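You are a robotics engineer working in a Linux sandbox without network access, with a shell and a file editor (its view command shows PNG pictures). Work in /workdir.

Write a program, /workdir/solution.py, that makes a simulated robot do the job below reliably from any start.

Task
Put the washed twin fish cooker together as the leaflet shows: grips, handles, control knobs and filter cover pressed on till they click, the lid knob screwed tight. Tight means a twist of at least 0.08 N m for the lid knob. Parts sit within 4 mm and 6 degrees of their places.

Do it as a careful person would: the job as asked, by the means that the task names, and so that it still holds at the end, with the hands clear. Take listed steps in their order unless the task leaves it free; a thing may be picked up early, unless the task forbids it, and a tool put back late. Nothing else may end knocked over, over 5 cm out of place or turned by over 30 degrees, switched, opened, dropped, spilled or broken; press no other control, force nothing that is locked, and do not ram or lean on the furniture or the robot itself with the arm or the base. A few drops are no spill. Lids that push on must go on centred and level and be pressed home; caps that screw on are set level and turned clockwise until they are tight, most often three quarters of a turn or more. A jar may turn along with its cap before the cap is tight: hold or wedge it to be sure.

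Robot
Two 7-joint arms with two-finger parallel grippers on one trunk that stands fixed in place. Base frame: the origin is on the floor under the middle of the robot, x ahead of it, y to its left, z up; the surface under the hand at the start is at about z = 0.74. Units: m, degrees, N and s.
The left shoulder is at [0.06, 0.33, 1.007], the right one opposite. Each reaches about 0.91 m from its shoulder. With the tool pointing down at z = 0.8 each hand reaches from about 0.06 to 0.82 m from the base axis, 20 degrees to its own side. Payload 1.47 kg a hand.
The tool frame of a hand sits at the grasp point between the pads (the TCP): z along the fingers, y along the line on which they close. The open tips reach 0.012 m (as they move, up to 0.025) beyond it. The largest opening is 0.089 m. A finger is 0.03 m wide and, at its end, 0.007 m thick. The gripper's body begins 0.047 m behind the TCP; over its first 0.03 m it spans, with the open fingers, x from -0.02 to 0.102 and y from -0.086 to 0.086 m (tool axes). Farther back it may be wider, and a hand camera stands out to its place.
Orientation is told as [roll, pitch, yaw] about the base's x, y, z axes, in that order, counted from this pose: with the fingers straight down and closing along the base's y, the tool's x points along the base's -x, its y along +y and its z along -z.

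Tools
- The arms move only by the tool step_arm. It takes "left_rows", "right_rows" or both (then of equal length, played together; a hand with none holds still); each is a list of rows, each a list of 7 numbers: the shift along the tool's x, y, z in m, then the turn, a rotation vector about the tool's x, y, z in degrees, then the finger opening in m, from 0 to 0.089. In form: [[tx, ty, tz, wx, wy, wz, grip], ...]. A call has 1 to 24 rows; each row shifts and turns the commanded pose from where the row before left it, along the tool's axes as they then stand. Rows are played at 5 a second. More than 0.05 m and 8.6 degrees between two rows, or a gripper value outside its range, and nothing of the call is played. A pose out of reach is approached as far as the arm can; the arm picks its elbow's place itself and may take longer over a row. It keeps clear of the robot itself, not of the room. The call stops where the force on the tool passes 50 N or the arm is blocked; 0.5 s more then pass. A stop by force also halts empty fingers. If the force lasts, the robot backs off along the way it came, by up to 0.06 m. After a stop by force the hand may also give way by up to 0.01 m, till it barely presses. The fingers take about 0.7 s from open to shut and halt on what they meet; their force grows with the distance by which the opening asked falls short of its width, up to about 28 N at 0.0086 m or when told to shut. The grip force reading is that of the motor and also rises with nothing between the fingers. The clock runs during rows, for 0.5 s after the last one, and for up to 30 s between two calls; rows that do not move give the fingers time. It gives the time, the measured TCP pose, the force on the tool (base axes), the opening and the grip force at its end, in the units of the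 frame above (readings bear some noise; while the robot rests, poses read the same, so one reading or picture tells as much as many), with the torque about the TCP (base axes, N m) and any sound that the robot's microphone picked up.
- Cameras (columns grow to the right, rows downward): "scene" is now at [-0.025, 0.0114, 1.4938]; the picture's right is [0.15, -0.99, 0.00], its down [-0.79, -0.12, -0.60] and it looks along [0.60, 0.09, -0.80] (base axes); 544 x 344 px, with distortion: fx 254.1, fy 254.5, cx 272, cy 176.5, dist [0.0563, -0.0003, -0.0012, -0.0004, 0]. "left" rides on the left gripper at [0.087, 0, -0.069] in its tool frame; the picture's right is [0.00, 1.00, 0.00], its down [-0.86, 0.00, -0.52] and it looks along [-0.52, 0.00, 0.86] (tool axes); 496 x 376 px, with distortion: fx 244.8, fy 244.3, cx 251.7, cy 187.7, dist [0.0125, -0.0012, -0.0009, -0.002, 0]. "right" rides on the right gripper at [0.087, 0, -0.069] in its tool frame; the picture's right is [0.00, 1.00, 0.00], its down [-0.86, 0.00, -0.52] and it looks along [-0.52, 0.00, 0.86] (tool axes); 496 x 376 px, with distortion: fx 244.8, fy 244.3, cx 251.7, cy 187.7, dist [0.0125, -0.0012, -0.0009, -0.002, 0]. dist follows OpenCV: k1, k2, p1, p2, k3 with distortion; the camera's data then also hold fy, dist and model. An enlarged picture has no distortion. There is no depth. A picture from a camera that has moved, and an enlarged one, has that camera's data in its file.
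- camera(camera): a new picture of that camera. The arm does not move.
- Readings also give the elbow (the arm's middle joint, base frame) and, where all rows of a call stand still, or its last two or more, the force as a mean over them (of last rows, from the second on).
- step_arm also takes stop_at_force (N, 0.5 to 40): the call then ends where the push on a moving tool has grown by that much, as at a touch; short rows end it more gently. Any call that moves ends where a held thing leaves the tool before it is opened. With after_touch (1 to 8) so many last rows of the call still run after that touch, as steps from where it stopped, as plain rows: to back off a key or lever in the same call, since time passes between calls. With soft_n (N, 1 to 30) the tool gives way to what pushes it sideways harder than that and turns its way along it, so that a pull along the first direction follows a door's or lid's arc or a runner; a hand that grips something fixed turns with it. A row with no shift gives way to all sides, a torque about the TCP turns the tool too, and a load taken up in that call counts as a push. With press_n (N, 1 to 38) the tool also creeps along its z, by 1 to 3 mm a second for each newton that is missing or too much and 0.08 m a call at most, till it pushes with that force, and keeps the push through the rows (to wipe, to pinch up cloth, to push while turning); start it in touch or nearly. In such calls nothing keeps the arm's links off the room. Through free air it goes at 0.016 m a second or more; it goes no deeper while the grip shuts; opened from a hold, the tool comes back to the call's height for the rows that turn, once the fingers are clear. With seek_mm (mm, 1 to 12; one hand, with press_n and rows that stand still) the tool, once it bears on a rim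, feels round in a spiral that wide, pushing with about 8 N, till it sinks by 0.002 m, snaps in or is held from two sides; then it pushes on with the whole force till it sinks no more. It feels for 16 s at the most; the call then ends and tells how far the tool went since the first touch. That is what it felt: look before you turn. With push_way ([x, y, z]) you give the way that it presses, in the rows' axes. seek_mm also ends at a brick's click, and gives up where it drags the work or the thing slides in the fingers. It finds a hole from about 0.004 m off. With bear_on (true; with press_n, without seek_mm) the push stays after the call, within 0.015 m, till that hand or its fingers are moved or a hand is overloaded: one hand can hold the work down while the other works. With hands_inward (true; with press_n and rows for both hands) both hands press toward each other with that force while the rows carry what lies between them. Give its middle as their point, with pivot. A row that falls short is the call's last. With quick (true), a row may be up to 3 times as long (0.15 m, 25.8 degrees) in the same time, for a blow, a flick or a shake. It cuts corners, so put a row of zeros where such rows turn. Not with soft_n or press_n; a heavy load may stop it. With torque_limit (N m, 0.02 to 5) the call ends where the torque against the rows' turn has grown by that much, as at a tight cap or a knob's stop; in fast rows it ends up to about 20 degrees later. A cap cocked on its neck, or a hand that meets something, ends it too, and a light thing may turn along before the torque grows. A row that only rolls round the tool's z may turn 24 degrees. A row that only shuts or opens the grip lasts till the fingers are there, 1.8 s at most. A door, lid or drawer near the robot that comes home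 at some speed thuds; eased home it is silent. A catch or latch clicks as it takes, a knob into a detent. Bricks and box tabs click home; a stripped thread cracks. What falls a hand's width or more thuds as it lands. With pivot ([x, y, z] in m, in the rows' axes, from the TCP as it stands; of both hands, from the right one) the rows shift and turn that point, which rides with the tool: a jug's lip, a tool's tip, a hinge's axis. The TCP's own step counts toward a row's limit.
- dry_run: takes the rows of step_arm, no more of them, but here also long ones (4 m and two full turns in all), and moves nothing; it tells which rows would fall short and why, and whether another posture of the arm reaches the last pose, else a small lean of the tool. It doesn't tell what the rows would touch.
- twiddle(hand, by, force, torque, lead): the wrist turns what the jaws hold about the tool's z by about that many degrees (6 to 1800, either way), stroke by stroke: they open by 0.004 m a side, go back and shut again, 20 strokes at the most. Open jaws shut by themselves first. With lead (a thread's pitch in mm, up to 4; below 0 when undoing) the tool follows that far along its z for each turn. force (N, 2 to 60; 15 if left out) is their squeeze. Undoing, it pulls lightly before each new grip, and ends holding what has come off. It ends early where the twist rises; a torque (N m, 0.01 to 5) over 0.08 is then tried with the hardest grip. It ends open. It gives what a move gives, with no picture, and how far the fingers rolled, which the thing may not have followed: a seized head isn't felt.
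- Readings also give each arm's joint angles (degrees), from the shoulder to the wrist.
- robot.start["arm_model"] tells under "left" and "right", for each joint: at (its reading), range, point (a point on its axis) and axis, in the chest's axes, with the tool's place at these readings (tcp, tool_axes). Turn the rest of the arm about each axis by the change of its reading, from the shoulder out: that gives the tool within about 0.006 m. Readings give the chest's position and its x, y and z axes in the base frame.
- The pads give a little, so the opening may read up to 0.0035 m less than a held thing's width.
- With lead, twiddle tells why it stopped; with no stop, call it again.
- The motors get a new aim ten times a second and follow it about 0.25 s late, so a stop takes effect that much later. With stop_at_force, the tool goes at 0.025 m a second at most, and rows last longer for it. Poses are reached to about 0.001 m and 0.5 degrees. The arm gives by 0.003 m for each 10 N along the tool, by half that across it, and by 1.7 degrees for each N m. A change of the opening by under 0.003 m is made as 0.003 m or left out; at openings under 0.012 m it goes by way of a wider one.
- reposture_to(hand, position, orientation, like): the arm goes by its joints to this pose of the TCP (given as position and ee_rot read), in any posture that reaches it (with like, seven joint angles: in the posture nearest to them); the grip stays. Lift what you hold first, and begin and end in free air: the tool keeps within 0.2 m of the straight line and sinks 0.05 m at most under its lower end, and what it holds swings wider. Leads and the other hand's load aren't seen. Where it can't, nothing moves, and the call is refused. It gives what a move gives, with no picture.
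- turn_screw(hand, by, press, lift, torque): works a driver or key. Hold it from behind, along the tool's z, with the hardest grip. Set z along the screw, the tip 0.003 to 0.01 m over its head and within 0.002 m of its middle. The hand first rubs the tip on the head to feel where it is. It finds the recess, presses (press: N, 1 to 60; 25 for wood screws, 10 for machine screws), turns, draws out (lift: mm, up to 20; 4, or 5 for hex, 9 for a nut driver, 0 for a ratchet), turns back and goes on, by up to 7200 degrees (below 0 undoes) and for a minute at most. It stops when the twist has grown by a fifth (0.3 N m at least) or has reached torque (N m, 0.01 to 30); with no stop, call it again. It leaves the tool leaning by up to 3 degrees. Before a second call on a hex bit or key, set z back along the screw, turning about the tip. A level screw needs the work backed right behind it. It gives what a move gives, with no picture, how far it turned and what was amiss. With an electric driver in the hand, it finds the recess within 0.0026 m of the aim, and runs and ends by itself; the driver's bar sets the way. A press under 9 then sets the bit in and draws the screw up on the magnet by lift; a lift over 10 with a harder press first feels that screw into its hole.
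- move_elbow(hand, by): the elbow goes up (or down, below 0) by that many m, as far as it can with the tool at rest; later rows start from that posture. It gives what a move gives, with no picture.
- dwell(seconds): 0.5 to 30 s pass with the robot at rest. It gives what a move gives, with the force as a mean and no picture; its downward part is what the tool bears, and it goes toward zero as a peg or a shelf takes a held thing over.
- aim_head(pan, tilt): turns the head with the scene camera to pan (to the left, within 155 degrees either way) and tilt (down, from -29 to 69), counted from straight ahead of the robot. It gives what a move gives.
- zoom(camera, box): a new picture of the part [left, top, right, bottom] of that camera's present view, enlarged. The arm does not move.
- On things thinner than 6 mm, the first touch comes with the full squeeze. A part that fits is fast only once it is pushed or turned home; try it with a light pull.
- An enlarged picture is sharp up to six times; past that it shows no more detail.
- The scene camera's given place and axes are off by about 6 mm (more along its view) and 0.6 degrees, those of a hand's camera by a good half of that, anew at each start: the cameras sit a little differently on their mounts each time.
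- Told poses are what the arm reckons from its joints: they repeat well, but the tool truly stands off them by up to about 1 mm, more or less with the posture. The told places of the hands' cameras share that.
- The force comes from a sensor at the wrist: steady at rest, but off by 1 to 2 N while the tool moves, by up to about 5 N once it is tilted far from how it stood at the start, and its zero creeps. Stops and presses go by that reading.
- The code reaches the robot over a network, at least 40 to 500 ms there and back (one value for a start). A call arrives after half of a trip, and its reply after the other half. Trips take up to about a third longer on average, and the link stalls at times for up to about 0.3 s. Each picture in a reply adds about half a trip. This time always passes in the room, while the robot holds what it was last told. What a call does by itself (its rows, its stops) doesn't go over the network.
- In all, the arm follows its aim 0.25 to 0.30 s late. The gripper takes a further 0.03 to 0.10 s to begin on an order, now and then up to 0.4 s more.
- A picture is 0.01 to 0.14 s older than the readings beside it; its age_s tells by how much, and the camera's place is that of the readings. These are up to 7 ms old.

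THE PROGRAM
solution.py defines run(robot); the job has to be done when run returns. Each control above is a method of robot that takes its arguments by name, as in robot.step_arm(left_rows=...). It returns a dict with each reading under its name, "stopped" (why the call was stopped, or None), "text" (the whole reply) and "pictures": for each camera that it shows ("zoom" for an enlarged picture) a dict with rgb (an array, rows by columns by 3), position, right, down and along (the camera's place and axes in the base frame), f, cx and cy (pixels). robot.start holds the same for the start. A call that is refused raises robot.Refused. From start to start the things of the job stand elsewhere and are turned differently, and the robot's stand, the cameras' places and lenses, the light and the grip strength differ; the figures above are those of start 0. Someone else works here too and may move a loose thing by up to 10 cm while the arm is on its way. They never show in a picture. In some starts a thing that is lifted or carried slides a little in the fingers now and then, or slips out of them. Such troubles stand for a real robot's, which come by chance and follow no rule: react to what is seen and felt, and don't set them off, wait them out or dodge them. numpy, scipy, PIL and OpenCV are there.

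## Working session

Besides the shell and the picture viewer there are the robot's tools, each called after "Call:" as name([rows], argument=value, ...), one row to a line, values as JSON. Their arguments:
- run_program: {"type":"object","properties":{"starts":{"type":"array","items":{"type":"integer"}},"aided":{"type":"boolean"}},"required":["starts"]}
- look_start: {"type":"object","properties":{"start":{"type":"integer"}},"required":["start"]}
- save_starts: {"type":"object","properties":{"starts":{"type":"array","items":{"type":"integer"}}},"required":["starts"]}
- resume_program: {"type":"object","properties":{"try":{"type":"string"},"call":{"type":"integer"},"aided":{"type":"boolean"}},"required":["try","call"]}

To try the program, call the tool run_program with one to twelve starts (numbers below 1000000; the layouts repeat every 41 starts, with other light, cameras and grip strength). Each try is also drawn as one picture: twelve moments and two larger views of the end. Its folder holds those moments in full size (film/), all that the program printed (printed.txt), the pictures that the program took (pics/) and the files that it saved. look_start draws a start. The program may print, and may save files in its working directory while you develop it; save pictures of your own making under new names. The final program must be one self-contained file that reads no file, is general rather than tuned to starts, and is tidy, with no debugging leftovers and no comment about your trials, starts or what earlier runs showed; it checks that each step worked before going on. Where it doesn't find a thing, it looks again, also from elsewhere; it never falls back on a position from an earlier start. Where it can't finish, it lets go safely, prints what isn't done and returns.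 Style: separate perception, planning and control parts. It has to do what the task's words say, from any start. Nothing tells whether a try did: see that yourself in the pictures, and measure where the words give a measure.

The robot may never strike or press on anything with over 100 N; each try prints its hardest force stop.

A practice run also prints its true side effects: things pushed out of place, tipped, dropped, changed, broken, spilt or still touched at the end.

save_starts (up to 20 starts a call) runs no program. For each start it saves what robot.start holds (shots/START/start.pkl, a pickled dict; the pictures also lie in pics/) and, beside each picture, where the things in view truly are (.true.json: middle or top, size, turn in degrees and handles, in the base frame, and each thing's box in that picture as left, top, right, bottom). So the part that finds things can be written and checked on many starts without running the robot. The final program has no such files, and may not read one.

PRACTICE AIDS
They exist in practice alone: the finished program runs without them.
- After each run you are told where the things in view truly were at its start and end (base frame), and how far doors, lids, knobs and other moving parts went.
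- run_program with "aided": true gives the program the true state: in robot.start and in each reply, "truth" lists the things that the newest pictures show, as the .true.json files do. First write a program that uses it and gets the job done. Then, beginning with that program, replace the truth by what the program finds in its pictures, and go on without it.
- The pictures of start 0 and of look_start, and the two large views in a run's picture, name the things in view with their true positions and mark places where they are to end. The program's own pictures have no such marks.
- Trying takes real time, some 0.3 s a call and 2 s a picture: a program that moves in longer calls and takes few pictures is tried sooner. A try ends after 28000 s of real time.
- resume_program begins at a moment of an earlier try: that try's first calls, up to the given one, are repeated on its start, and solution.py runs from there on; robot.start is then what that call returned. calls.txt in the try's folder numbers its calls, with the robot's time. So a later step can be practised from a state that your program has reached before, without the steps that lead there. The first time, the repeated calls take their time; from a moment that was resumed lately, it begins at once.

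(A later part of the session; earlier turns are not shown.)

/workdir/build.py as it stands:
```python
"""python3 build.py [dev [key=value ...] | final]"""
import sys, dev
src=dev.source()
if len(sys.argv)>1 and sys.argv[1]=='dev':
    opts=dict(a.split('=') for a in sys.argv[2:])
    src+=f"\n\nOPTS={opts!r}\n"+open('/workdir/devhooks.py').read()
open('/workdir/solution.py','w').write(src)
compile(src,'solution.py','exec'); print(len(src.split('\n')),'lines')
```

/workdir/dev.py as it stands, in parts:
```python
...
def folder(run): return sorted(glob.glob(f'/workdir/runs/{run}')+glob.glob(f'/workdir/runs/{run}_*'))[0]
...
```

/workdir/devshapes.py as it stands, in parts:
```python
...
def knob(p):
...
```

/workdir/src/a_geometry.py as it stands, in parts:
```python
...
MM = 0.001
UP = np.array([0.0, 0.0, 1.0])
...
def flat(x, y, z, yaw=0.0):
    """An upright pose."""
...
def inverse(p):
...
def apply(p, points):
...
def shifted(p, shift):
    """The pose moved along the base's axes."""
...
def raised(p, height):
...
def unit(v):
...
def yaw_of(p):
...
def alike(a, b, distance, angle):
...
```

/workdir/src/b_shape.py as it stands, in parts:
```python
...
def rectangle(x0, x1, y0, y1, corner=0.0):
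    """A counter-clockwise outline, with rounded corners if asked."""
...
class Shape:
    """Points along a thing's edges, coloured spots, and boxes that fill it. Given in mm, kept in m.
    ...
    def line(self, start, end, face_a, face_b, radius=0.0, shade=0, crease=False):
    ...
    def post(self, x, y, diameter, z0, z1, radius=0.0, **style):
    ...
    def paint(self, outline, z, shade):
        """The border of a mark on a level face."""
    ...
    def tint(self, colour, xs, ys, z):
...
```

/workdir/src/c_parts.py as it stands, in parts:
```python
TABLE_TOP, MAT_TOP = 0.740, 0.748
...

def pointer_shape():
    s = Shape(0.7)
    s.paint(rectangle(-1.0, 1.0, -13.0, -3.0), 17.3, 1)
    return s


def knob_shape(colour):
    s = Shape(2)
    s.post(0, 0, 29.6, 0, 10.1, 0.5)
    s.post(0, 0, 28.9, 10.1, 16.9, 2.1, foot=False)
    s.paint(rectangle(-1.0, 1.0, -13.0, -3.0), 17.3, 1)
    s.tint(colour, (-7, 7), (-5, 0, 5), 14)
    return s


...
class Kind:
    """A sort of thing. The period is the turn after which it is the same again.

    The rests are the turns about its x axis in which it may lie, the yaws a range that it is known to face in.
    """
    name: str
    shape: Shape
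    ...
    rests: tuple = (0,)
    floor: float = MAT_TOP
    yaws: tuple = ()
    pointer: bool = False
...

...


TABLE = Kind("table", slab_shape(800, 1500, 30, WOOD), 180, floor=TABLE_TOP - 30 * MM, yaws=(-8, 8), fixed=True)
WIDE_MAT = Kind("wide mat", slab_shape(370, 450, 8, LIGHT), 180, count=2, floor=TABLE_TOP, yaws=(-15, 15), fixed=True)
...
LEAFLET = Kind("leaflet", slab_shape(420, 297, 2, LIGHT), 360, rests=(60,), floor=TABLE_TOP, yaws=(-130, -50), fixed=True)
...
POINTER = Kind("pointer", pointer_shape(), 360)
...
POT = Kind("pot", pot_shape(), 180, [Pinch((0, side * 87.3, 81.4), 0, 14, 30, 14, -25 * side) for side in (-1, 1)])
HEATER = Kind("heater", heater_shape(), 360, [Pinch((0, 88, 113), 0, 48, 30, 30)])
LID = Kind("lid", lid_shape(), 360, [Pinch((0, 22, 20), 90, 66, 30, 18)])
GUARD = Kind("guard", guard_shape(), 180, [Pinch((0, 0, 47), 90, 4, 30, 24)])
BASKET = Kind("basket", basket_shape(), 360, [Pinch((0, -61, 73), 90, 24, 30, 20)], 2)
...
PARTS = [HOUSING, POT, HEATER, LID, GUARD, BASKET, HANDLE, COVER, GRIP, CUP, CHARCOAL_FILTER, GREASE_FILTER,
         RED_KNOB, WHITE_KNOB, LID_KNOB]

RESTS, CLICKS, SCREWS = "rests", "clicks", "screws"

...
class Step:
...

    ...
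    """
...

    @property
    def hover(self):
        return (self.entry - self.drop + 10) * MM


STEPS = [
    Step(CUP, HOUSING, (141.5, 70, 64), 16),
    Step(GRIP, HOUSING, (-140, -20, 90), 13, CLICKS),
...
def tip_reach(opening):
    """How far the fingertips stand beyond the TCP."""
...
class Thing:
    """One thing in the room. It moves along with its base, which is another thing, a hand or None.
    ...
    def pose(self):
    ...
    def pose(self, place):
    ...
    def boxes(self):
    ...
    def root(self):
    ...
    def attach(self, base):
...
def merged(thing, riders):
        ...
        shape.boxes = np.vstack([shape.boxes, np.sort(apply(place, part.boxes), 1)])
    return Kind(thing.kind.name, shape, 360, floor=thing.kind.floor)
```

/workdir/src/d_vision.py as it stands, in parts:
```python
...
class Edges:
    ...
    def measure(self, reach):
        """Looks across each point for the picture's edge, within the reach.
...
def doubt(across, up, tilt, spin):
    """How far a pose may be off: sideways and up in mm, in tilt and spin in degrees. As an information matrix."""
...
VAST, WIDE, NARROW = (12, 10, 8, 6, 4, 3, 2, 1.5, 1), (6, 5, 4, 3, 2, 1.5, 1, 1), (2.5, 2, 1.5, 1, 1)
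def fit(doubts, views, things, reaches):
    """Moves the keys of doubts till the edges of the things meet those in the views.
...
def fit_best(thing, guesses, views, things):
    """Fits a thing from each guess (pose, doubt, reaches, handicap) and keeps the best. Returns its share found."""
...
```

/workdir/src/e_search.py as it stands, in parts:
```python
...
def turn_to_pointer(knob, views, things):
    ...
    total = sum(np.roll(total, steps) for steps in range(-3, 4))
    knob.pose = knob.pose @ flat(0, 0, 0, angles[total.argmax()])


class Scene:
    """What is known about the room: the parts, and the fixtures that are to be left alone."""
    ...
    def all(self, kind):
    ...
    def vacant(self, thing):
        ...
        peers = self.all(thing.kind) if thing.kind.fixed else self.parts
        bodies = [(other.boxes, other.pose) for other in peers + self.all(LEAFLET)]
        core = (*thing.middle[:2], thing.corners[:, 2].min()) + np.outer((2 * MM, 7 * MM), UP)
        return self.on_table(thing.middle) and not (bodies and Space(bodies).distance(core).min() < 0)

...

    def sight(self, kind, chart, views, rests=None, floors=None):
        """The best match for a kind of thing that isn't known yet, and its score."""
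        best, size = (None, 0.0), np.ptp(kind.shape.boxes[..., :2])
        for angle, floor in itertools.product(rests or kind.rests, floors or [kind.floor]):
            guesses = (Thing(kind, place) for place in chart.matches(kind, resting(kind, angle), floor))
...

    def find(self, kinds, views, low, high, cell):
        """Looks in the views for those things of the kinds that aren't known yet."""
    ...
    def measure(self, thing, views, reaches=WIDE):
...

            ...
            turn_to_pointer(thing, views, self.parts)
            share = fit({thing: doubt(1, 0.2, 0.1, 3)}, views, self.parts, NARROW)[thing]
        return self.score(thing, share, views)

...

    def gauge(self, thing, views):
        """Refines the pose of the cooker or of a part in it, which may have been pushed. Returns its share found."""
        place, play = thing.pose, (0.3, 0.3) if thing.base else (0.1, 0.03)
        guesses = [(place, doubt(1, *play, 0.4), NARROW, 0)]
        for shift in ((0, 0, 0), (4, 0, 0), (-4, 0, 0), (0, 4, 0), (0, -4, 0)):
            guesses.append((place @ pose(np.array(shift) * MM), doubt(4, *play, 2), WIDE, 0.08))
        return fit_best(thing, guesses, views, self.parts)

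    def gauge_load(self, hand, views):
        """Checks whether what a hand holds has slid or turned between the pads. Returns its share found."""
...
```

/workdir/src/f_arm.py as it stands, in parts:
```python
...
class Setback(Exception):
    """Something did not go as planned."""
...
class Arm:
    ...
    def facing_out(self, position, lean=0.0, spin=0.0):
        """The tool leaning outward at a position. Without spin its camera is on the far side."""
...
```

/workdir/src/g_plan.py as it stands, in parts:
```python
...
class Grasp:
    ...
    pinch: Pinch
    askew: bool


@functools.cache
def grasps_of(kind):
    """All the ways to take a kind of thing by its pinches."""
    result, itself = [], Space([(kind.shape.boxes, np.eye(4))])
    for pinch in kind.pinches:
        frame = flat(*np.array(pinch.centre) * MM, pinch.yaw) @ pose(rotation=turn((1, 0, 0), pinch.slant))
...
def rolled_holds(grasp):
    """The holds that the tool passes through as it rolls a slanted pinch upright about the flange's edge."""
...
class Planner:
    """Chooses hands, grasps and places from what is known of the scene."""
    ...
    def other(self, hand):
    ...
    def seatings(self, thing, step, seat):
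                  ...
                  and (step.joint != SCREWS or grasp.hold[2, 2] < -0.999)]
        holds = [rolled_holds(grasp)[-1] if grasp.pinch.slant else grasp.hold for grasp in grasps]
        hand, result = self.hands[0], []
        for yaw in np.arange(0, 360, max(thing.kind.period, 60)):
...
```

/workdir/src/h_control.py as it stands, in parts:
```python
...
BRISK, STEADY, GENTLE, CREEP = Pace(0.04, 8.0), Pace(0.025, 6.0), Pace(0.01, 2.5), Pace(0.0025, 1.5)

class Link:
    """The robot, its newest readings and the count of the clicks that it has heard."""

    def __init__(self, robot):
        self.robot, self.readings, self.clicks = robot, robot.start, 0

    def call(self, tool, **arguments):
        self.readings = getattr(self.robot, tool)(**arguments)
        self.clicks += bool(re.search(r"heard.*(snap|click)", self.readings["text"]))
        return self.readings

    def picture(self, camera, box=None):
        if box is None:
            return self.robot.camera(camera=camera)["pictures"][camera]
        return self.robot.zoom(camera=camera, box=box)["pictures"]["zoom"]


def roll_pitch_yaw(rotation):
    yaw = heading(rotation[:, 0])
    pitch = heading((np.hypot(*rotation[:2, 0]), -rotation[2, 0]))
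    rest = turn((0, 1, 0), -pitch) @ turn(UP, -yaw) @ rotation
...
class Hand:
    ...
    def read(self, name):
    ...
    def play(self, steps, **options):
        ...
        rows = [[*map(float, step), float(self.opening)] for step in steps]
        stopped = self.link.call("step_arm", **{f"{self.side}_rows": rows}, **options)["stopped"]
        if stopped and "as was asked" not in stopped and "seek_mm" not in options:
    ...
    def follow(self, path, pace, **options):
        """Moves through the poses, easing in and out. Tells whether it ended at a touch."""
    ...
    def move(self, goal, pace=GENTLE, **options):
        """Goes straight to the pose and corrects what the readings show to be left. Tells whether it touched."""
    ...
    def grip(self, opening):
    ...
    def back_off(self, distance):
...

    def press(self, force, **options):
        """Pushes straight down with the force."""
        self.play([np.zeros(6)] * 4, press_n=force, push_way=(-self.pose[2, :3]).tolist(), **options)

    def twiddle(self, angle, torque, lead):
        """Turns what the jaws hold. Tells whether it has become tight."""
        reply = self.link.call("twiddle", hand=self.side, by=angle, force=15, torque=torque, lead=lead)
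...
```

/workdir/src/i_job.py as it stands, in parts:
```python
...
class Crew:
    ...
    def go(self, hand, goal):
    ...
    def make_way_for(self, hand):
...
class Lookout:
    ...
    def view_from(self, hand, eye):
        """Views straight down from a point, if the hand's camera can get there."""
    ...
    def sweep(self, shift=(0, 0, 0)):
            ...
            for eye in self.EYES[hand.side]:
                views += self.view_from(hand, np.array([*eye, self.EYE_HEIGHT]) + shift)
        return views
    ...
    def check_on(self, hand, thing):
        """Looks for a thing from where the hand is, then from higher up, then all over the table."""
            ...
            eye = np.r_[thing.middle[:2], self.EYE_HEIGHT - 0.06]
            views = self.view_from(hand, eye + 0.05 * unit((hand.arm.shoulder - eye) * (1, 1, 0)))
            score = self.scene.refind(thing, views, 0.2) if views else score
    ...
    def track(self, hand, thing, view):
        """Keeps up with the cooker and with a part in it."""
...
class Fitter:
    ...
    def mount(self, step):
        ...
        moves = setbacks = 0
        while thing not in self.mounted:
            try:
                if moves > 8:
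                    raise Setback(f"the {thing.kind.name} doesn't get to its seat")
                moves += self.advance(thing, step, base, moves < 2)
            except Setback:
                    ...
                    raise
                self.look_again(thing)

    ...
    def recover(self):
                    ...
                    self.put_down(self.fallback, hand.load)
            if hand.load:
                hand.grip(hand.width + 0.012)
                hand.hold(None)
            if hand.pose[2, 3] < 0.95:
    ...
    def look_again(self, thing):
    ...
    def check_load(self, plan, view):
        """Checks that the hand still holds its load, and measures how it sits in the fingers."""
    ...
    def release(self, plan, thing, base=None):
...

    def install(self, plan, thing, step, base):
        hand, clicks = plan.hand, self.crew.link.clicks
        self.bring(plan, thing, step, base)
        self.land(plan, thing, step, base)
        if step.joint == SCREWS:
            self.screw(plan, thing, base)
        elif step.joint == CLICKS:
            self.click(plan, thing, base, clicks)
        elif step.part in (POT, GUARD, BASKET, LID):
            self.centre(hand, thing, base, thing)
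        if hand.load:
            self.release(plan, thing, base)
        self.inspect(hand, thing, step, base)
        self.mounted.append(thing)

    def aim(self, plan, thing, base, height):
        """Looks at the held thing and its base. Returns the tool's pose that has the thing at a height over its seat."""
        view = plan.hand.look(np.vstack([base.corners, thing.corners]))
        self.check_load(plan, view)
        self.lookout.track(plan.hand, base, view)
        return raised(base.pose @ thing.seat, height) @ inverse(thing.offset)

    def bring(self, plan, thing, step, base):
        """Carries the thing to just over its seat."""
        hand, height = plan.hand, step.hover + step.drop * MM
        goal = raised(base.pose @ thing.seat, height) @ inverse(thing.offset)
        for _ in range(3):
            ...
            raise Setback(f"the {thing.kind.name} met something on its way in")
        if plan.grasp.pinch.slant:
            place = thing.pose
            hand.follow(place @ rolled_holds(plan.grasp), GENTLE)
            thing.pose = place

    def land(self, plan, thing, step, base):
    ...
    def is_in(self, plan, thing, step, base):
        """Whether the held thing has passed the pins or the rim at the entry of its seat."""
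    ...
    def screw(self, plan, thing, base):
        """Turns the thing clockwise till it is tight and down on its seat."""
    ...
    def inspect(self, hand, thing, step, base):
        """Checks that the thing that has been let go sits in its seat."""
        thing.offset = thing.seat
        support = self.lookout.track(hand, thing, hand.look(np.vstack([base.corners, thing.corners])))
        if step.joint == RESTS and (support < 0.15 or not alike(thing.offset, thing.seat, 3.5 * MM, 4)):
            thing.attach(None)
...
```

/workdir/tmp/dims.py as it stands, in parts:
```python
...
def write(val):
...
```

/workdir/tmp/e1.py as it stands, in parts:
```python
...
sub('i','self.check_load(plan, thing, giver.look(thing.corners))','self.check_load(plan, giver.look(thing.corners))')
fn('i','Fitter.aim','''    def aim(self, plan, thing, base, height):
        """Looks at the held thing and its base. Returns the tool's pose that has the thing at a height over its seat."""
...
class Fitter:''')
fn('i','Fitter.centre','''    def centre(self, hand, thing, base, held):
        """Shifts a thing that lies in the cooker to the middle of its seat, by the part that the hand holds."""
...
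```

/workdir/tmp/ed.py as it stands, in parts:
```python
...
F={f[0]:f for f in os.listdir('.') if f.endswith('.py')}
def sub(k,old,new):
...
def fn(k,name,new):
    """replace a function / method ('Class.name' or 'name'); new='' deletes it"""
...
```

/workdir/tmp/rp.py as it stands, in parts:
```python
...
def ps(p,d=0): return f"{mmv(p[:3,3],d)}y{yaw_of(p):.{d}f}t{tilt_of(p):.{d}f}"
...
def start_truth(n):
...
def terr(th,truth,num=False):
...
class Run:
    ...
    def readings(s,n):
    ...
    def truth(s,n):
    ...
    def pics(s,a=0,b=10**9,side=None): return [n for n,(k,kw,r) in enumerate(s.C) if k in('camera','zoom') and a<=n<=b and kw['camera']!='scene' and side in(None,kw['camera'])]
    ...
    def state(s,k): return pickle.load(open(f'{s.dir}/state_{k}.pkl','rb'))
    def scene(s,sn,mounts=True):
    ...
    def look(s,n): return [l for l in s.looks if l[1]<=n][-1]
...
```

View /workdir/tmp/m.png

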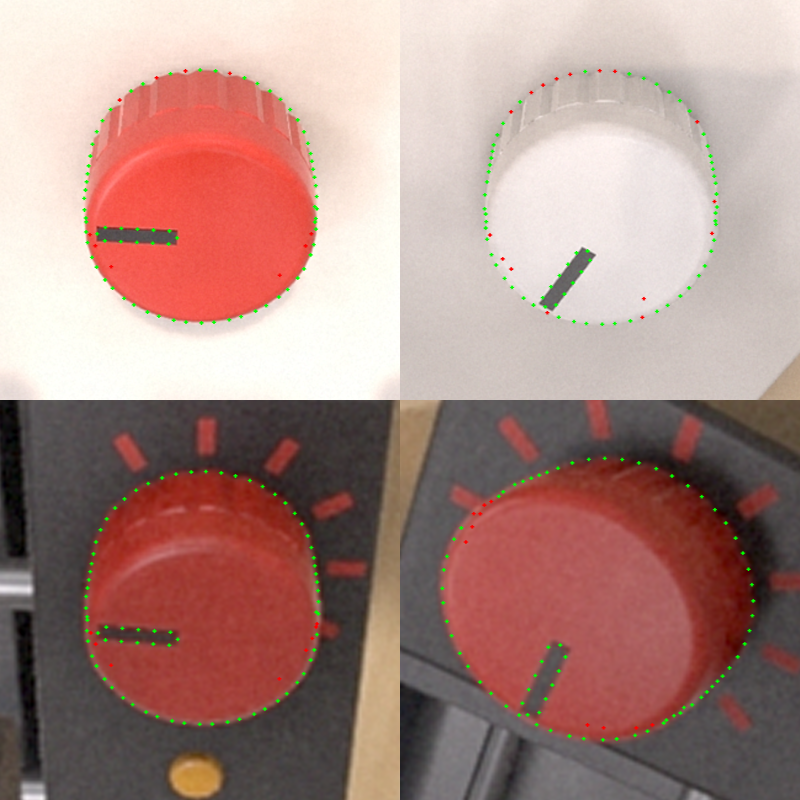

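```bash
cd /workdir/tmp && cat > e3.py <<'EOF'
from ed import *
fn('c','pointer_shape','''def pointer_shape():
    s = Shape(0.7)
    s.paint(rectangle(-1, 1, -13, -3), 17, 1)
    return s
''')
fn('c','knob_shape','''def knob_shape(colour):
    s = Shape(2)
    s.post(0, 0, 30, 0, 10.8, 0.5)
    s.post(0, 0, 29, 10.8, 17, 2, foot=False)
    s.paint(rectangle(-1, 1, -13, -3), 17, 1)
    s.tint(colour, (-7, 7), (-5, 0, 5), 14)
    return s
''')
sub('e','''    knob.pose = knob.pose @ flat(0, 0, 0, angles[total.argmax()])
''','''    line = Thing(POINTER, knob.pose @ flat(0, 0, 0, angles[total.argmax()]))
    fit({line: doubt(1, 0.1, 0.1, 12)}, views, [], (1.5, 1, 1, 0.7))
    knob.pose = knob.pose @ flat(0, 0, 0, yaw_of(inverse(knob.pose) @ line.pose))
''')
sub('e','doubt(1, 0.2, 0.1, 3)}','doubt(1, 0.2, 0.1, 0.1)}')
sub('e','''        bodies = [(other.boxes, other.pose) for other in peers + self.all(LEAFLET)]
''','''        bodies = [(other.hull if other.kind is thing.kind else other.boxes, other.pose) for other in peers + self.all(LEAFLET)]
''')
sub('c','''    @property
    def corners(self):''','''    @property
    def hull(self):
        """One box round all of its boxes."""
        return np.array([[self.boxes[:, 0].min(0), self.boxes[:, 1].max(0)]])

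    @property
    def corners(self):''')
sub('e','''    def sight(self, kind, chart, views, rests=None, floors=None):''','''    def sight(self, kind, chart, views):''')
sub('e','''itertools.product(rests or kind.rests, floors or [kind.floor])''','''itertools.product(kind.rests, kind.floors)''')
sub('c','''    floor: float = MAT_TOP
''','''    floors: tuple = (MAT_TOP, TABLE_TOP)
''')
s=open(F['c']).read()
s=s.replace('floor=TABLE_TOP - 30 * MM','floors=(TABLE_TOP - 30 * MM,)').replace('floor=TABLE_TOP','floors=(TABLE_TOP,)').replace('floor=thing.kind.floor','floors=thing.kind.floors')
open(F['c'],'w').write(s)
sub('c','''RESTS, CLICKS, SCREWS =''','''BULKY, FLOATING = (POT, HEATER, GUARD, BASKET, LID), (POT, GUARD, BASKET, LID)
RESTS, CLICKS, SCREWS =''')
fn('e','Scene.gauge','''    def gauge(self, thing, views):
        """Refines the pose of the cooker or of a part in it, which may have been pushed. Returns its share found."""
        height = (thing.base.pose @ thing.seat)[2, 3] if thing.base else TABLE_TOP
        place, play = flat(*thing.pose[:2, 3], height, yaw_of(thing.pose)), (0.1, 0.03)
        guesses = [(place, doubt(1, *play, 0.4), NARROW, 0)]
        for shift in ((0, 0, 0), (4, 0, 0), (-4, 0, 0), (0, 4, 0), (0, -4, 0)):
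            guesses.append((place @ pose(np.array(shift) * MM), doubt(4, *play, 2), WIDE, 0.08))
        return fit_best(thing, guesses, views, self.parts)
''')
fn('h','Link','''class Link:
    """The robot, its newest readings and the clicks that it has heard."""

    def __init__(self, robot):
        self.robot, self.readings = robot, robot.start
        self.clicked = False

    def call(self, tool, **arguments):
        """Makes a call. A part has clicked from when it snaps on till when it pops off."""
        self.readings = getattr(self.robot, tool)(**arguments)
        for sound in re.findall(r"\\b(snap|click|pop)", self.readings["text"].partition("heard:")[2].partition("\\n")[0]):
            self.clicked = sound != "pop"
        return self.readings

    def picture(self, camera, box=None):
        if box is None:
            return self.robot.camera(camera=camera)["pictures"][camera]
        return self.robot.zoom(camera=camera, box=box)["pictures"]["zoom"]
''')
fn('h','Hand.press','''    def press(self, force, **options):
        """Pushes straight down with the force, then eases off till the arm is slack."""
        down = (-self.pose[2, :3]).tolist()
        self.play([np.zeros(6)] * 4, press_n=force, push_way=down, **options)
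        self.play([np.zeros(6)] * 6, press_n=1, push_way=down, soft_n=1)
''')
sub('g','''    askew: bool

''','''    askew: bool

    @property
    def seated(self):
        """The hold when the thing is in its seat."""
        return rolled_holds(self)[-1] if self.pinch.slant else self.hold

''')
sub('g','''        holds = [rolled_holds(grasp)[-1] if grasp.pinch.slant else grasp.hold for grasp in grasps]
''','''        holds = [grasp.seated for grasp in grasps]
''')
fn('i','Lookout.track','''    def track(self, hand, thing, views):
        """Keeps up with the cooker and with a part in it. Returns the share of that one's edges that was found."""
        share = self.scene.gauge(thing.root, views)
        if share < 0.22:
            self.check_on(hand, thing.root)
        return self.scene.gauge(thing, views) if thing.base else share

    def oversee(self, hand, thing):
        """Looks at the cooker and a part in it from straight above."""
        eye = thing.root.pose[:3, 3] + 0.42 * UP
        return self.track(hand, thing, self.view_from(hand, eye)[:1] or [hand.look()])
''')
fn('i','Lookout.view_from','''    def view_from(self, hand, eye, enlarged=False):
        """Views straight down from a point, if the hand's camera can get there."""
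        tool = hand.arm.facing_out(eye, 28)
        try:
            self.crew.go(hand, shifted(tool, eye - apply(tool, hand.camera.pose[:3, 3])))
        except Setback:
            return []
        middle = eye * (1, 1, 0) + TABLE_TOP * UP + 0.19 * np.array([(1, 0, 0), (-1, 0, 0)])
        return [hand.look(), hand.look(middle)] if enlarged else [hand.look()]
''')
sub('i','''self.view_from(hand, np.array([*eye, self.EYE_HEIGHT]) + shift)''','''self.view_from(hand, np.array([*eye, self.EYE_HEIGHT]) + shift, True)''')
sub('i','''self.view_from(hand, eye + 0.05 * unit((hand.arm.shoulder - eye) * (1, 1, 0)))''','''self.view_from(hand, eye + 0.05 * unit((hand.arm.shoulder - eye) * (1, 1, 0)), True)''')
sub('i','''self.view_from(hand, eye)[:1] or''','''self.view_from(hand, eye) or''')
fn('i','Fitter.install','''    def install(self, plan, thing, step, base):
        self.crew.link.clicked = False
        self.bring(plan, thing, step, base)
        self.land(plan, thing, step, base)
        if step.joint == SCREWS:
            self.screw(plan, thing, base)
        for force in (24, 28):
            if step.joint == CLICKS and not self.crew.link.clicked:
                plan.hand.press(force, soft_n=2)
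        self.release(plan, thing, base)
        if step.joint == CLICKS and not self.crew.link.clicked:
            self.push_home(plan, thing, base)
        self.inspect(plan.hand, thing, step, base)
        self.mounted.append(thing)
        floating = thing if step.joint == RESTS else base
        if floating.kind in FLOATING:
            self.straighten(plan, thing, floating)
''')
fn('i','Fitter.aim','''    def aim(self, plan, thing, base, height):
        """Looks at the held thing and, unless that hides it, at its base.

        Returns the tool's pose that has the thing at a height over its seat.
        """
        view = plan.hand.look(np.vstack([base.corners, thing.corners]))
        self.check_load(plan, view)
        if thing.kind not in BULKY:
            self.lookout.track(plan.hand, base, [view])
        return raised(base.pose @ thing.seat, height) @ inverse(thing.offset)
''')
sub('i','''        if plan.grasp.pinch.slant:
            place = thing.pose
            hand.follow(place @ rolled_holds(plan.grasp), GENTLE)
            thing.pose = place
''','')
fn('i','Fitter.land','''    def roll(self, hand, thing, holds):
        """Takes the tool through holds on a thing that stays as it is."""
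        place = thing.pose
        hand.follow(place @ holds, GENTLE)
        thing.pose = place

    def land(self, plan, thing, step, base):
        """Lines the thing up and lowers it till it bears."""
        hand, slanted = plan.hand, bool(plan.grasp.pinch.slant)
        if slanted:
            self.roll(hand, thing, rolled_holds(plan.grasp))
        for _ in range(3):
            for _ in range(0 if slanted else 3):
                goal = self.aim(plan, thing, base, step.hover + step.drop * MM)
                settled = alike(hand.pose, goal, 0.7 * MM, 1)
                hand.move(goal, GENTLE, stop_at_force=6)
                if settled:
                    break
            depth = thing.pose[2, 3] - (base.pose @ thing.seat)[2, 3]
            hand.move(raised(hand.pose, -depth - 4 * MM), CREEP, stop_at_force=7 if slanted else 4)
            if not self.is_in(plan, thing, step, base):
                hand.press(8, seek_mm=5)
            if self.is_in(plan, thing, step, base):
                return
            hand.move(raised(hand.pose, 0.01), GENTLE)
        if slanted:
            self.roll(hand, thing, rolled_holds(plan.grasp)[::-1])
        raise Setback(f"the {thing.kind.name} doesn't go in")
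''')
fn('i','Fitter.centre','''    def straighten(self, plan, thing, floating):
        """Shifts a part that lies loose in the cooker to the middle of its seat, by the thing that was set on last."""
        hand, hold = plan.hand, plan.grasp.seated
        for attempt in range(3):
            self.lookout.oversee(hand, floating)
            if alike(floating.offset, floating.seat, (1.5 + 0.3 * attempt) * MM, 1.5):
                return
            hand.grip(plan.grasp.width + 8 * MM)
            self.crew.go(hand, thing.pose @ hold @ pose((0, 0, -Planner.HOVER)))
            if not hand.move(thing.pose @ hold, GENTLE, stop_at_force=5):
                hand.grip(0)
                before = hand.pose
                hand.move(floating.base.pose @ floating.seat @ inverse(floating.pose) @ before, CREEP, stop_at_force=9)
                floating.pose = hand.pose @ inverse(before) @ floating.pose
                hand.grip(plan.grasp.width + 8 * MM)
            hand.back_off(Planner.HOVER)
''')
fn('i','Fitter.click','''    def push_home(self, plan, thing, base):
        """Presses a thing that sits on its seat with the fingertips, till it clicks."""
        hand, pinch = plan.hand, plan.grasp.pinch
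        top = apply(base.pose @ thing.seat, (np.array(pinch.centre) + pinch.height / 2 * UP) * MM)
        tool = pose(top, hand.pose[:3, :3]) @ pose((0, 0, -tip_reach(0)))
        hand.grip(0)
        hand.move(raised(tool, 0.015))
        hand.move(raised(tool, -0.003), CREEP, stop_at_force=4)
        for force in (28, 36):
            if not self.crew.link.clicked:
                hand.press(force, soft_n=2)
        hand.move(raised(tool, Planner.HOVER))
        if not self.crew.link.clicked:
            thing.attach(None)
            raise Setback(f"the {thing.kind.name} doesn't click")
''')
sub('i','''hand.look(np.vstack([base.corners, thing.corners])))
        if step.joint''','''[hand.look(np.vstack([base.corners, thing.corners]))])
        if step.joint''')
sub('i','not alike(thing.offset, thing.seat, 3.5 * MM, 4)','not alike(thing.offset, thing.seat, 8 * MM, 8)')
sub('i','''            if hand.load:
                hand.grip(hand.width + 0.012)
''','''            if hand.load or hand.opening < hand.width - 2 * MM:
                hand.grip(hand.width + 0.012)
''')
fn('i','Fitter.look_again','''    def look_again(self, thing, base):
        """Finds the cooker and a loose thing anew."""
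        with contextlib.suppress(Setback):
            self.crew.make_way_for(self.crew.left)
            self.lookout.oversee(self.crew.left, base)
        if thing.base is None:
            hand = min(self.planner.hands, key=lambda hand: np.linalg.norm(thing.middle - hand.arm.shoulder))
            self.crew.make_way_for(hand)
            self.lookout.view_from(hand, np.r_[thing.middle[:2], 1.13])
            with contextlib.suppress(Setback):
                self.lookout.check_on(hand, thing)
''')
sub('i','self.look_again(thing)','self.look_again(thing, base)')
sub('i','''        while thing not in self.mounted:
            try:
                if moves > 8:
                    raise Setback(f"the {thing.kind.name} doesn't get to its seat")
''','''        while thing not in self.mounted:
            if moves > 8:
                raise Setback(f"the {thing.kind.name} doesn't get to its seat")
            try:
''')
EOF
python e3.py && cd .. && grep -n "floor\b" src/*.py | grep -v "^src/e_search" | head; python build.py dev && cd tmp && python - <<'EOF'
from rp import *
R=Run('023'); 
S=R.scene(R.state(1))
for n in (237,240,262,265,304,307):
    l=[l for l in R.looks if l[1]<n][-1]; S=R.scene(l[3]); v=R.view(n)
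    k=min([t for t in S.parts if t.kind.pointer and t.base is None],key=lambda t:np.linalg.norm(t.middle-v.eye))
    s=S.measure(k,[v]); print(n,k.kind.name,round(s,2),terr(k,R.truth(n)))
S0=R.scene(R.state(0)); V=[R.view(n) for n in R.pics(0,29)]
S=Scene(); S.fixtures=S0.fixtures[:2]; t=time.time(); S.find(PARTS,V,(0.1,-0.65),(1.0,1.05),3*MM); print(time.time()-t)
for p in S.parts: print(p.kind.name,ps(p.pose),terr(p,start_truth(0)))
EOF
```

```text
2412 lines
237 red knob 0.87 ERR(-0.4 -0.1 -0.3)y-0.7t29/31
240 red knob 0.8 ERR(-0.7 -0.2 0.1)y0.1t31/31
262 red knob 0.81 ERR(0.2 0.6 0.5)y0.3t0/0
265 red knob 0.81 ERR(-0.1 0.4 0.5)y0.3t0/0
304 white knob 0.69 ERR(-0.9 0.1 0.5)y0.4t0/0
307 white knob 0.73 ERR(-0.2 -0.2 0.5)y0.3t0/0
28.73478651046753
housing (605 261 739)y-82t0 ERR(1.0 -0.7 0.0)y0.4t0/0
pot (592 857 747)y6t0 ERR(-0.2 0.5 -0.5)y0.3t0/0
heater (526 561 747)y-92t1 ERR(0.9 -0.0 -1.1)y-0.1t1/0
lid (537 -55 748)y0t0 ERR(0.5 0.4 -0.7)y0.1t0/0
guard (531 -365 749)y173t1 ERR(1.3 -0.0 0.1)y-0.0t1/0
basket (341 140 741)y97t0 ERR(0.5 0.4 0.7)y-0.6t0/0
basket (341 -250 750)y0t1 ERR(1.3 0.0 1.8)y0.3t1/0
handle (768 -13 747)y0t1 ERR(0.9 0.6 -0.9)y0.2t1/0
handle (714 -13 748)y0t1 ERR(0.7 0.6 -0.6)y0.3t1/0
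filter cover (741 -278 748)y-0t0 
side grip (343 493 748)y145t0 ERR(0.6 -0.3 -0.0)y0.5t0/0
side grip (332 593 747)y88t1 ERR(-0.1 -0.0 -1.5)y-0.2t1/0
drip cup (344 649 742)y135t7 ERR(-0.9 2.1 -6.2)y-0.5t7/0
charcoal filter (740 -200 749)y-0t3 ERR(0.5 0.1 1.3)y-0.3t3/0
grease filter (741 -130 747)y180t11 ERR(0.7 1.2 -0.3)y-0.3t11/0
red knob (282 916 744)y-176t22 ERR(-0.4 0.6 -3.4)y-45.2t22/31
white knob (325 797 745)y177t5 ERR(-1.2 0.8 -2.7)y-0.9t5/0
lid knob (690 -345 748)y-0t1 
```

Call:
run_program(starts=[0,4], aided=true)

```text
start 0: the program ran to its end; ended at 2326 s after 1302 calls; force stops 0; side effects: none; picture: runs/024_start0/film.png
truly, at the start (base frame, m): fish cooker housing middle [0.631, 0.26, 0.802], turned -82.0 degrees; enamel oil pot middle [0.592, 0.857, 0.798], turned -174.0 degrees; heater unit middle [0.524, 0.561, 0.817], turned -92.0 degrees; element guard middle [0.53, -0.365, 0.778], turned 173.0 degrees; small fry basket middle [0.358, 0.142, 0.787], turned 98.0 degrees; small fry basket middle [0.339, -0.268, 0.795], turned 0.0 degrees; drip cup middle [0.344, 0.645, 0.768], turned -45.0 degrees; fish cooker lid middle [0.536, -0.055, 0.763], turned 0.0 degrees; grease filter middle [0.74, -0.13, 0.752], turned 0.0 degrees; charcoal filter middle [0.74, -0.2, 0.752], turned 0.0 degrees; red heat knob middle [0.284, 0.913, 0.755], turned -131.0 degrees; white timer knob middle [0.327, 0.796, 0.756], turned 178.0 degrees; basket handle middle [0.713, -0.013, 0.757], turned 0.0 degrees; side grip middle [0.332, 0.593, 0.76], turned -92.0 degrees; basket handle middle [0.767, -0.013, 0.757], turned 0.0 degrees; side grip middle [0.342, 0.493, 0.76], turned -36.0 degrees
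truly, at the end (base frame, m): fish cooker housing middle [0.628, 0.261, 0.802], turned -82.0 degrees; enamel oil pot middle [0.6, 0.265, 0.818], turned 98.0 degrees; heater unit middle [0.646, 0.271, 0.841], turned -82.0 degrees; small fry basket middle [0.556, 0.313, 0.836], turned -83.0 degrees; small fry basket middle [0.571, 0.209, 0.836], turned -83.0 degrees; drip cup middle [0.689, 0.133, 0.824], turned 98.0 degrees; fish cooker lid middle [0.602, 0.268, 0.876], turned -82.0 degrees; grease filter middle [0.625, 0.272, 0.876], turned -82.0 degrees; charcoal filter middle [0.502, -0.049, 0.752], turned -1.0 degrees; red heat knob middle [0.727, 0.32, 0.909], turned -83.0 degrees; white timer knob middle [0.737, 0.245, 0.909], turned -83.0 degrees; basket handle middle [0.443, 0.298, 0.881], turned -82.0 degrees; side grip middle [0.601, 0.121, 0.842], turned -82.0 degrees; basket handle middle [0.458, 0.194, 0.881], turned -83.0 degrees; side grip middle [0.561, 0.399, 0.842], turned 97.0 degrees; filter cover middle [0.74, -0.278, 0.754], turned 0.0 degrees
Stopped: the charcoal filter doesn't go in. Not mounted: charcoal filter, lid knob, filter cover
real 3154s ["2:the side grip isn't where it was", '7:no hand can take the guard where it lies', "14:the charcoal filter doesn't go in", "14:the charcoal filter doesn't go in", "14:the charcoal filter doesn't go in", "14:the charcoal filter doesn't go in", "14:the charcoal filter doesn't go in", "14:the charcoal filter doesn't go in"]

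start 4: the program ran to its end; ended at 779 s after 405 calls; force stops 0; side effects: none; picture: runs/024_start4/film.png
truly, at the start (base frame, m): fish cooker housing middle [0.513, 0.244, 0.802], turned -15.0 degrees; enamel oil pot middle [0.522, 0.864, 0.798], turned -18.0 degrees; heater unit middle [0.509, 0.589, 0.817], turned -82.0 degrees; element guard middle [0.491, -0.369, 0.778], turned -16.0 degrees; small fry basket middle [0.289, -0.048, 0.795], turned 0.0 degrees; small fry basket middle [0.289, -0.268, 0.795], turned 0.0 degrees; drip cup middle [0.281, 0.633, 0.768], turned -80.0 degrees; fish cooker lid middle [0.486, -0.055, 0.763], turned 0.0 degrees; grease filter middle [0.69, -0.13, 0.752], turned 0.0 degrees; charcoal filter middle [0.69, -0.2, 0.752], turned 0.0 degrees; red heat knob middle [0.238, 0.902, 0.756], turned -42.0 degrees; white timer knob middle [0.312, 0.835, 0.756], turned -142.0 degrees; basket handle middle [0.663, -0.013, 0.757], turned 0.0 degrees; side grip middle [0.314, 0.588, 0.76], turned -82.0 degrees; basket handle middle [0.717, -0.013, 0.757], turned 0.0 degrees; side grip middle [0.311, 0.504, 0.76], turned -48.0 degrees
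truly, at the end (base frame, m): fish cooker housing middle [0.518, 0.246, 0.802], turned -17.0 degrees; enamel oil pot middle [0.504, 0.222, 0.818], turned -16.0 degrees; heater unit middle [0.517, 0.265, 0.841], turned -16.0 degrees; element guard middle [0.491, -0.369, 0.778], turned -16.0 degrees; small fry basket middle [0.289, -0.048, 0.795], turned 0.0 degrees; small fry basket middle [0.289, -0.268, 0.795], turned 0.0 degrees; drip cup middle [0.66, 0.248, 0.824], turned 164.0 degrees; fish cooker lid middle [0.486, -0.055, 0.763], turned 0.0 degrees; grease filter middle [0.69, -0.13, 0.752], turned 0.0 degrees; charcoal filter middle [0.69, -0.2, 0.752], turned 0.0 degrees; red heat knob middle [0.505, 0.359, 0.909], turned -17.0 degrees; white timer knob middle [0.578, 0.337, 0.909], turned -16.0 degrees; basket handle middle [0.663, -0.013, 0.757], turned 0.0 degrees; side grip middle [0.632, 0.161, 0.842], turned 163.0 degrees; basket handle middle [0.717, -0.013, 0.757], turned 0.0 degrees; side grip middle [0.365, 0.243, 0.842], turned 162.0 degrees
Stopped: the guard isn't where it was. Not mounted: guard, basket, basket, handle, handle, lid, grease filter, charcoal filter, lid knob, filter cover
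real 762s ["1:the side grip isn't where it was", "7:the guard isn't where it was", "7:the guard isn't where it was", "7:the guard isn't where it was", "7:the guard isn't where it was", "7:the guard isn't where it was", "7:the guard isn't where it was"]
```

```bash
cd /workdir; cat > tmp/tr.py <<'EOF'
"""tr.py RUN a b [pattern]: compact trace"""
import sys,re; sys.path.insert(0,'/workdir'); import dev
a,b=int(sys.argv[2]),int(sys.argv[3]); pat=sys.argv[4] if len(sys.argv)>4 else ''
for l in open(dev.folder(sys.argv[1])+'/trace.txt'):
    m=re.match(r'\s*(\d+)\s+(\d+) (.*)',l)
    if not m: print(l.rstrip()[:160]); continue
    n=int(m[1]); t=m[3]
    if not a<=n<=b or not re.search(pat,t) or (not pat and ('sight' in t or "'press_n': 1}" in t and 'heard' not in t)): continue
    t=re.sub(r'stopped in row \d+ \(\w+ hand\): ','',t); t=re.sub(r'the force on the tool changed.*?("|$)','TOUCH',t).replace('the left tool went since the first touch','went').replace('step_arm','')
    t=re.sub(r'-0\.0\b','0',t); t=re.sub(r'(?<![\d.])0\.0\b','0',t); t=re.sub(r'-0(?![.\d])','0',t); t=re.sub(r'(?<!\d)0\.(\d)',r'.\1',t); t=re.sub(r' +',' ',t)
    print(n,t[:170])
EOF
python tmp/tr.py 024_start0 0 2000 'STEP|SETB|plan' | cut -c1-110 | head -70; python tmp/tr.py 024_start4 0 2000 'STEP|SETB|plan' | cut -c1-110 | head -30
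```

```text
44 STEP 0 drip cup real 115s
44  plan left FINAL hold (0 0 45)y180t180 tilt 0 open 56/43 to (693 132 803)y-82t0 .4s
74 STEP 1 side grip real 161s
74  plan left FINAL hold (0 0 18)y0t180 tilt 0 open 89/84 to (565 399 830)y-82t0 .5s
113 STEP 2 side grip real 236s
113  plan left FINAL hold (0 0 18)y0t180 tilt 0 open 89/84 to (603 122 830)y-81t0 .3s
119 SETBACK the side grip isn't where it was
127  plan left FINAL hold (0 0 18)y0t180 tilt 0 open 89/84 to (603 122 830)y99t0 .3s
154 STEP 3 pot real 297s
154  plan left FINAL hold (0 -95 98)y0t155 tilt 25 open 36/14 to (602 264 768)y-82t0 .2s
188 STEP 4 heater real 361s
188  plan left FINAL hold (0 88 122)y180t180 tilt 0 open 70/48 to (644 271 772)y-82t0 .4s
213 STEP 5 red knob real 402s
213  plan left stage hold (-4 2 33)y150t170 tilt 20 open 52/30 to (425 775 748)y0t0 .9s
217  plan left stage hold (0 -4 33)y90t170 tilt 9 open 52/30 to (425 775 748)y-120t0 .8s
220  plan left FINAL hold (0 0 30)y180t180 tilt 0 open 52/30 to (726 321 900)y-82t0 .4s
223  plan left stage hold (0 4 31)y-90t170 tilt 11 open 52/30 to (425 775 748)y-120t0 .8s
226  plan left stage hold (-1 2 30)y120t175 tilt 23 open 52/30 to (425 775 748)y-150t0 .8s
245  plan left FINAL hold (0 0 30)y180t180 tilt 0 open 52/30 to (726 321 900)y-82t0 .4s
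287 STEP 6 white knob real 510s
287  plan left FINAL hold (-2 0 30)y180t175 tilt 5 open 52/30 to (737 245 900)y-81t0 .5s
327 STEP 7 guard real 575s
327  plan left stage hold (0 -5 51)y-90t130 tilt 50 open 26/4 to (425 575 748)y180t0 1.6s
336  plan left stage hold (0 -5 51)y-90t130 tilt 50 open 26/4 to (425 575 748)y180t0 1.6s
339 SETBACK no hand can take the guard where it lies
347  plan right stage hold (0 0 60)y-90t180 tilt 0 open 26/4 to (375 275 740)y180t0 1.0s
350  plan right stage hold (0 0 60)y-90t180 tilt 0 open 26/4 to (375 275 740)y180t0 1.0s
375  plan left FINAL hold (0 0 60)y90t180 tilt 0 open 26/4 to (595 263 786)y-82t0 .4s
412 STEP 8 basket real 730s
412  plan left FINAL hold (0 -60 88)y90t175 tilt 5 open 46/24 to (584 315 789)y-82t0 .4s
445 STEP 9 basket real 804s
445  plan left FINAL hold (0 -61 88)y90t180 tilt 0 open 46/24 to (599 210 789)y-82t0 .3s
475 STEP 10 handle real 868s
475  plan left stage hold (0 47 30)y-90t175 tilt 5 open 46/24 to (425 175 740)y0t0 1.0s
498  plan left FINAL hold (0 47 30)y90t175 tilt 5 open 37/24 to (455 296 872)y-82t0 .1s
565 STEP 11 handle real 1052s
565  plan left stage hold (-5 45 34)y-90t168 tilt 12 open 50/28 to (425 175 740)y0t0 .6s
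589  plan left FINAL hold (0 43 30)y-90t175 tilt 5 open 32/24 to (469 193 872)y-82t0 .1s
643 STEP 12 lid real 1180s
643  plan left FINAL hold (0 23 32)y90t175 tilt 5 open 88/66 to (600 264 861)y-82t0 .3s
679 STEP 13 grease filter real 1245s
679  plan right stage hold (2 0 29)y180t175 tilt 5 open 63/41 to (525 0 748)y180t0 .4s
704  plan left FINAL hold (0 0 27)y180t180 tilt 0 open 63/41 to (621 267 891)y-82t0 .2s
709  plan left FINAL hold (0 0 24)y-90t180 tilt 0 open 79/57 to (621 267 891)y98t0 .2s
712  plan left stage hold (0 -2 28)y-90t175 tilt 6 open 79/57 to (525 0 748)y0t0 .5s
732  plan left FINAL hold (0 0 27)y0t180 tilt 0 open 63/41 to (621 267 891)y-82t0 .2s
775 STEP 14 charcoal filter real 1447s
775  plan right stage hold (0 0 26)y90t180 tilt 0 open 79/57 to (500 -50 748)y0t0 .5s
800  plan left FINAL hold (0 0 27)y0t180 tilt 0 open 63/41 to (618 268 891)y-82t0 .2s
855 SETBACK the charcoal filter doesn't go in
878  plan left FINAL hold (0 0 27)y0t180 tilt 0 open 63/41 to (619 263 891)y-81t0 .2s
937 SETBACK the charcoal filter doesn't go in
961  plan left FINAL hold (0 0 27)y0t180 tilt 0 open 63/41 to (624 262 891)y-82t0 .2s
1034 SETBACK the charcoal filter doesn't go in
1055  plan left FINAL hold (0 0 27)y0t180 tilt 0 open 63/41 to (626 268 891)y-81t0 .2s
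1118 SETBACK the charcoal filter doesn't go in
1141  plan left FINAL hold (0 0 27)y0t180 tilt 0 open 63/41 to (623 262 891)y-82t0 .2s
1198 SETBACK the charcoal filter doesn't go in
1223  plan left FINAL hold (0 0 27)y0t180 tilt 0 open 63/41 to (623 262 891)y-82t0 .2s
1283 SETBACK the charcoal filter doesn't go in
44 STEP 0 drip cup real 119s
44  plan left FINAL hold (0 0 45)y0t180 tilt 0 open 65/43 to (655 252 803)y-15t0 .4s
84 STEP 1 side grip real 177s
84  plan left FINAL hold (0 0 18)y0t180 tilt 0 open 89/84 to (360 236 830)y-15t0 .3s
91 SETBACK the side grip isn't where it was
102  plan left FINAL hold (0 0 18)y0t180 tilt 0 open 89/84 to (360 237 830)y-15t0 .2s
137 STEP 2 side grip real 264s
137  plan left FINAL hold (0 0 18)y0t180 tilt 0 open 89/84 to (631 164 830)y-16t0 .2s
172 STEP 3 pot real 326s
172  plan left FINAL hold (0 95 98)y180t155 tilt 25 open 36/14 to (500 220 768)y165t0 .2s
205 STEP 4 heater real 409s
205  plan left FINAL hold (0 88 122)y0t180 tilt 0 open 70/48 to (516 264 772)y-16t0 .4s
234 STEP 5 red knob real 461s
234  plan left FINAL hold (0 0 30)y0t180 tilt 0 open 52/30 to (507 359 900)y-16t0 .6s
270 STEP 6 white knob real 528s
270  plan left FINAL hold (0 0 30)y-90t180 tilt 0 open 52/30 to (579 338 900)y-16t0 .6s
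300 STEP 7 guard real 586s
300  plan right stage hold (0 0 60)y90t180 tilt 0 open 26/4 to (450 -250 748)y180t0 1.2s
308 SETBACK the guard isn't where it was
321  plan right stage hold (0 0 60)y90t180 tilt 0 open 26/4 to (450 -250 748)y180t0 1.2s
326 SETBACK the guard isn't where it was
340  plan right stage hold (0 0 60)y90t180 tilt 0 open 26/4 to (450 -250 748)y180t0 1.2s
345 SETBACK the guard isn't where it was
357  plan right stage hold (0 0 60)y90t180 tilt 0 open 26/4 to (450 -250 748)y180t0 1.2s
362 SETBACK the guard isn't where it was
375  plan right stage hold (0 0 60)y90t180 tilt 0 open 26/4 to (450 -250 748)y180t0 1.1s
380 SETBACK the guard isn't where it was
392  plan right stage hold (0 0 60)y90t180 tilt 0 open 26/4 to (450 -250 748)y180t0 1.2s
397 SETBACK the guard isn't where it was
```

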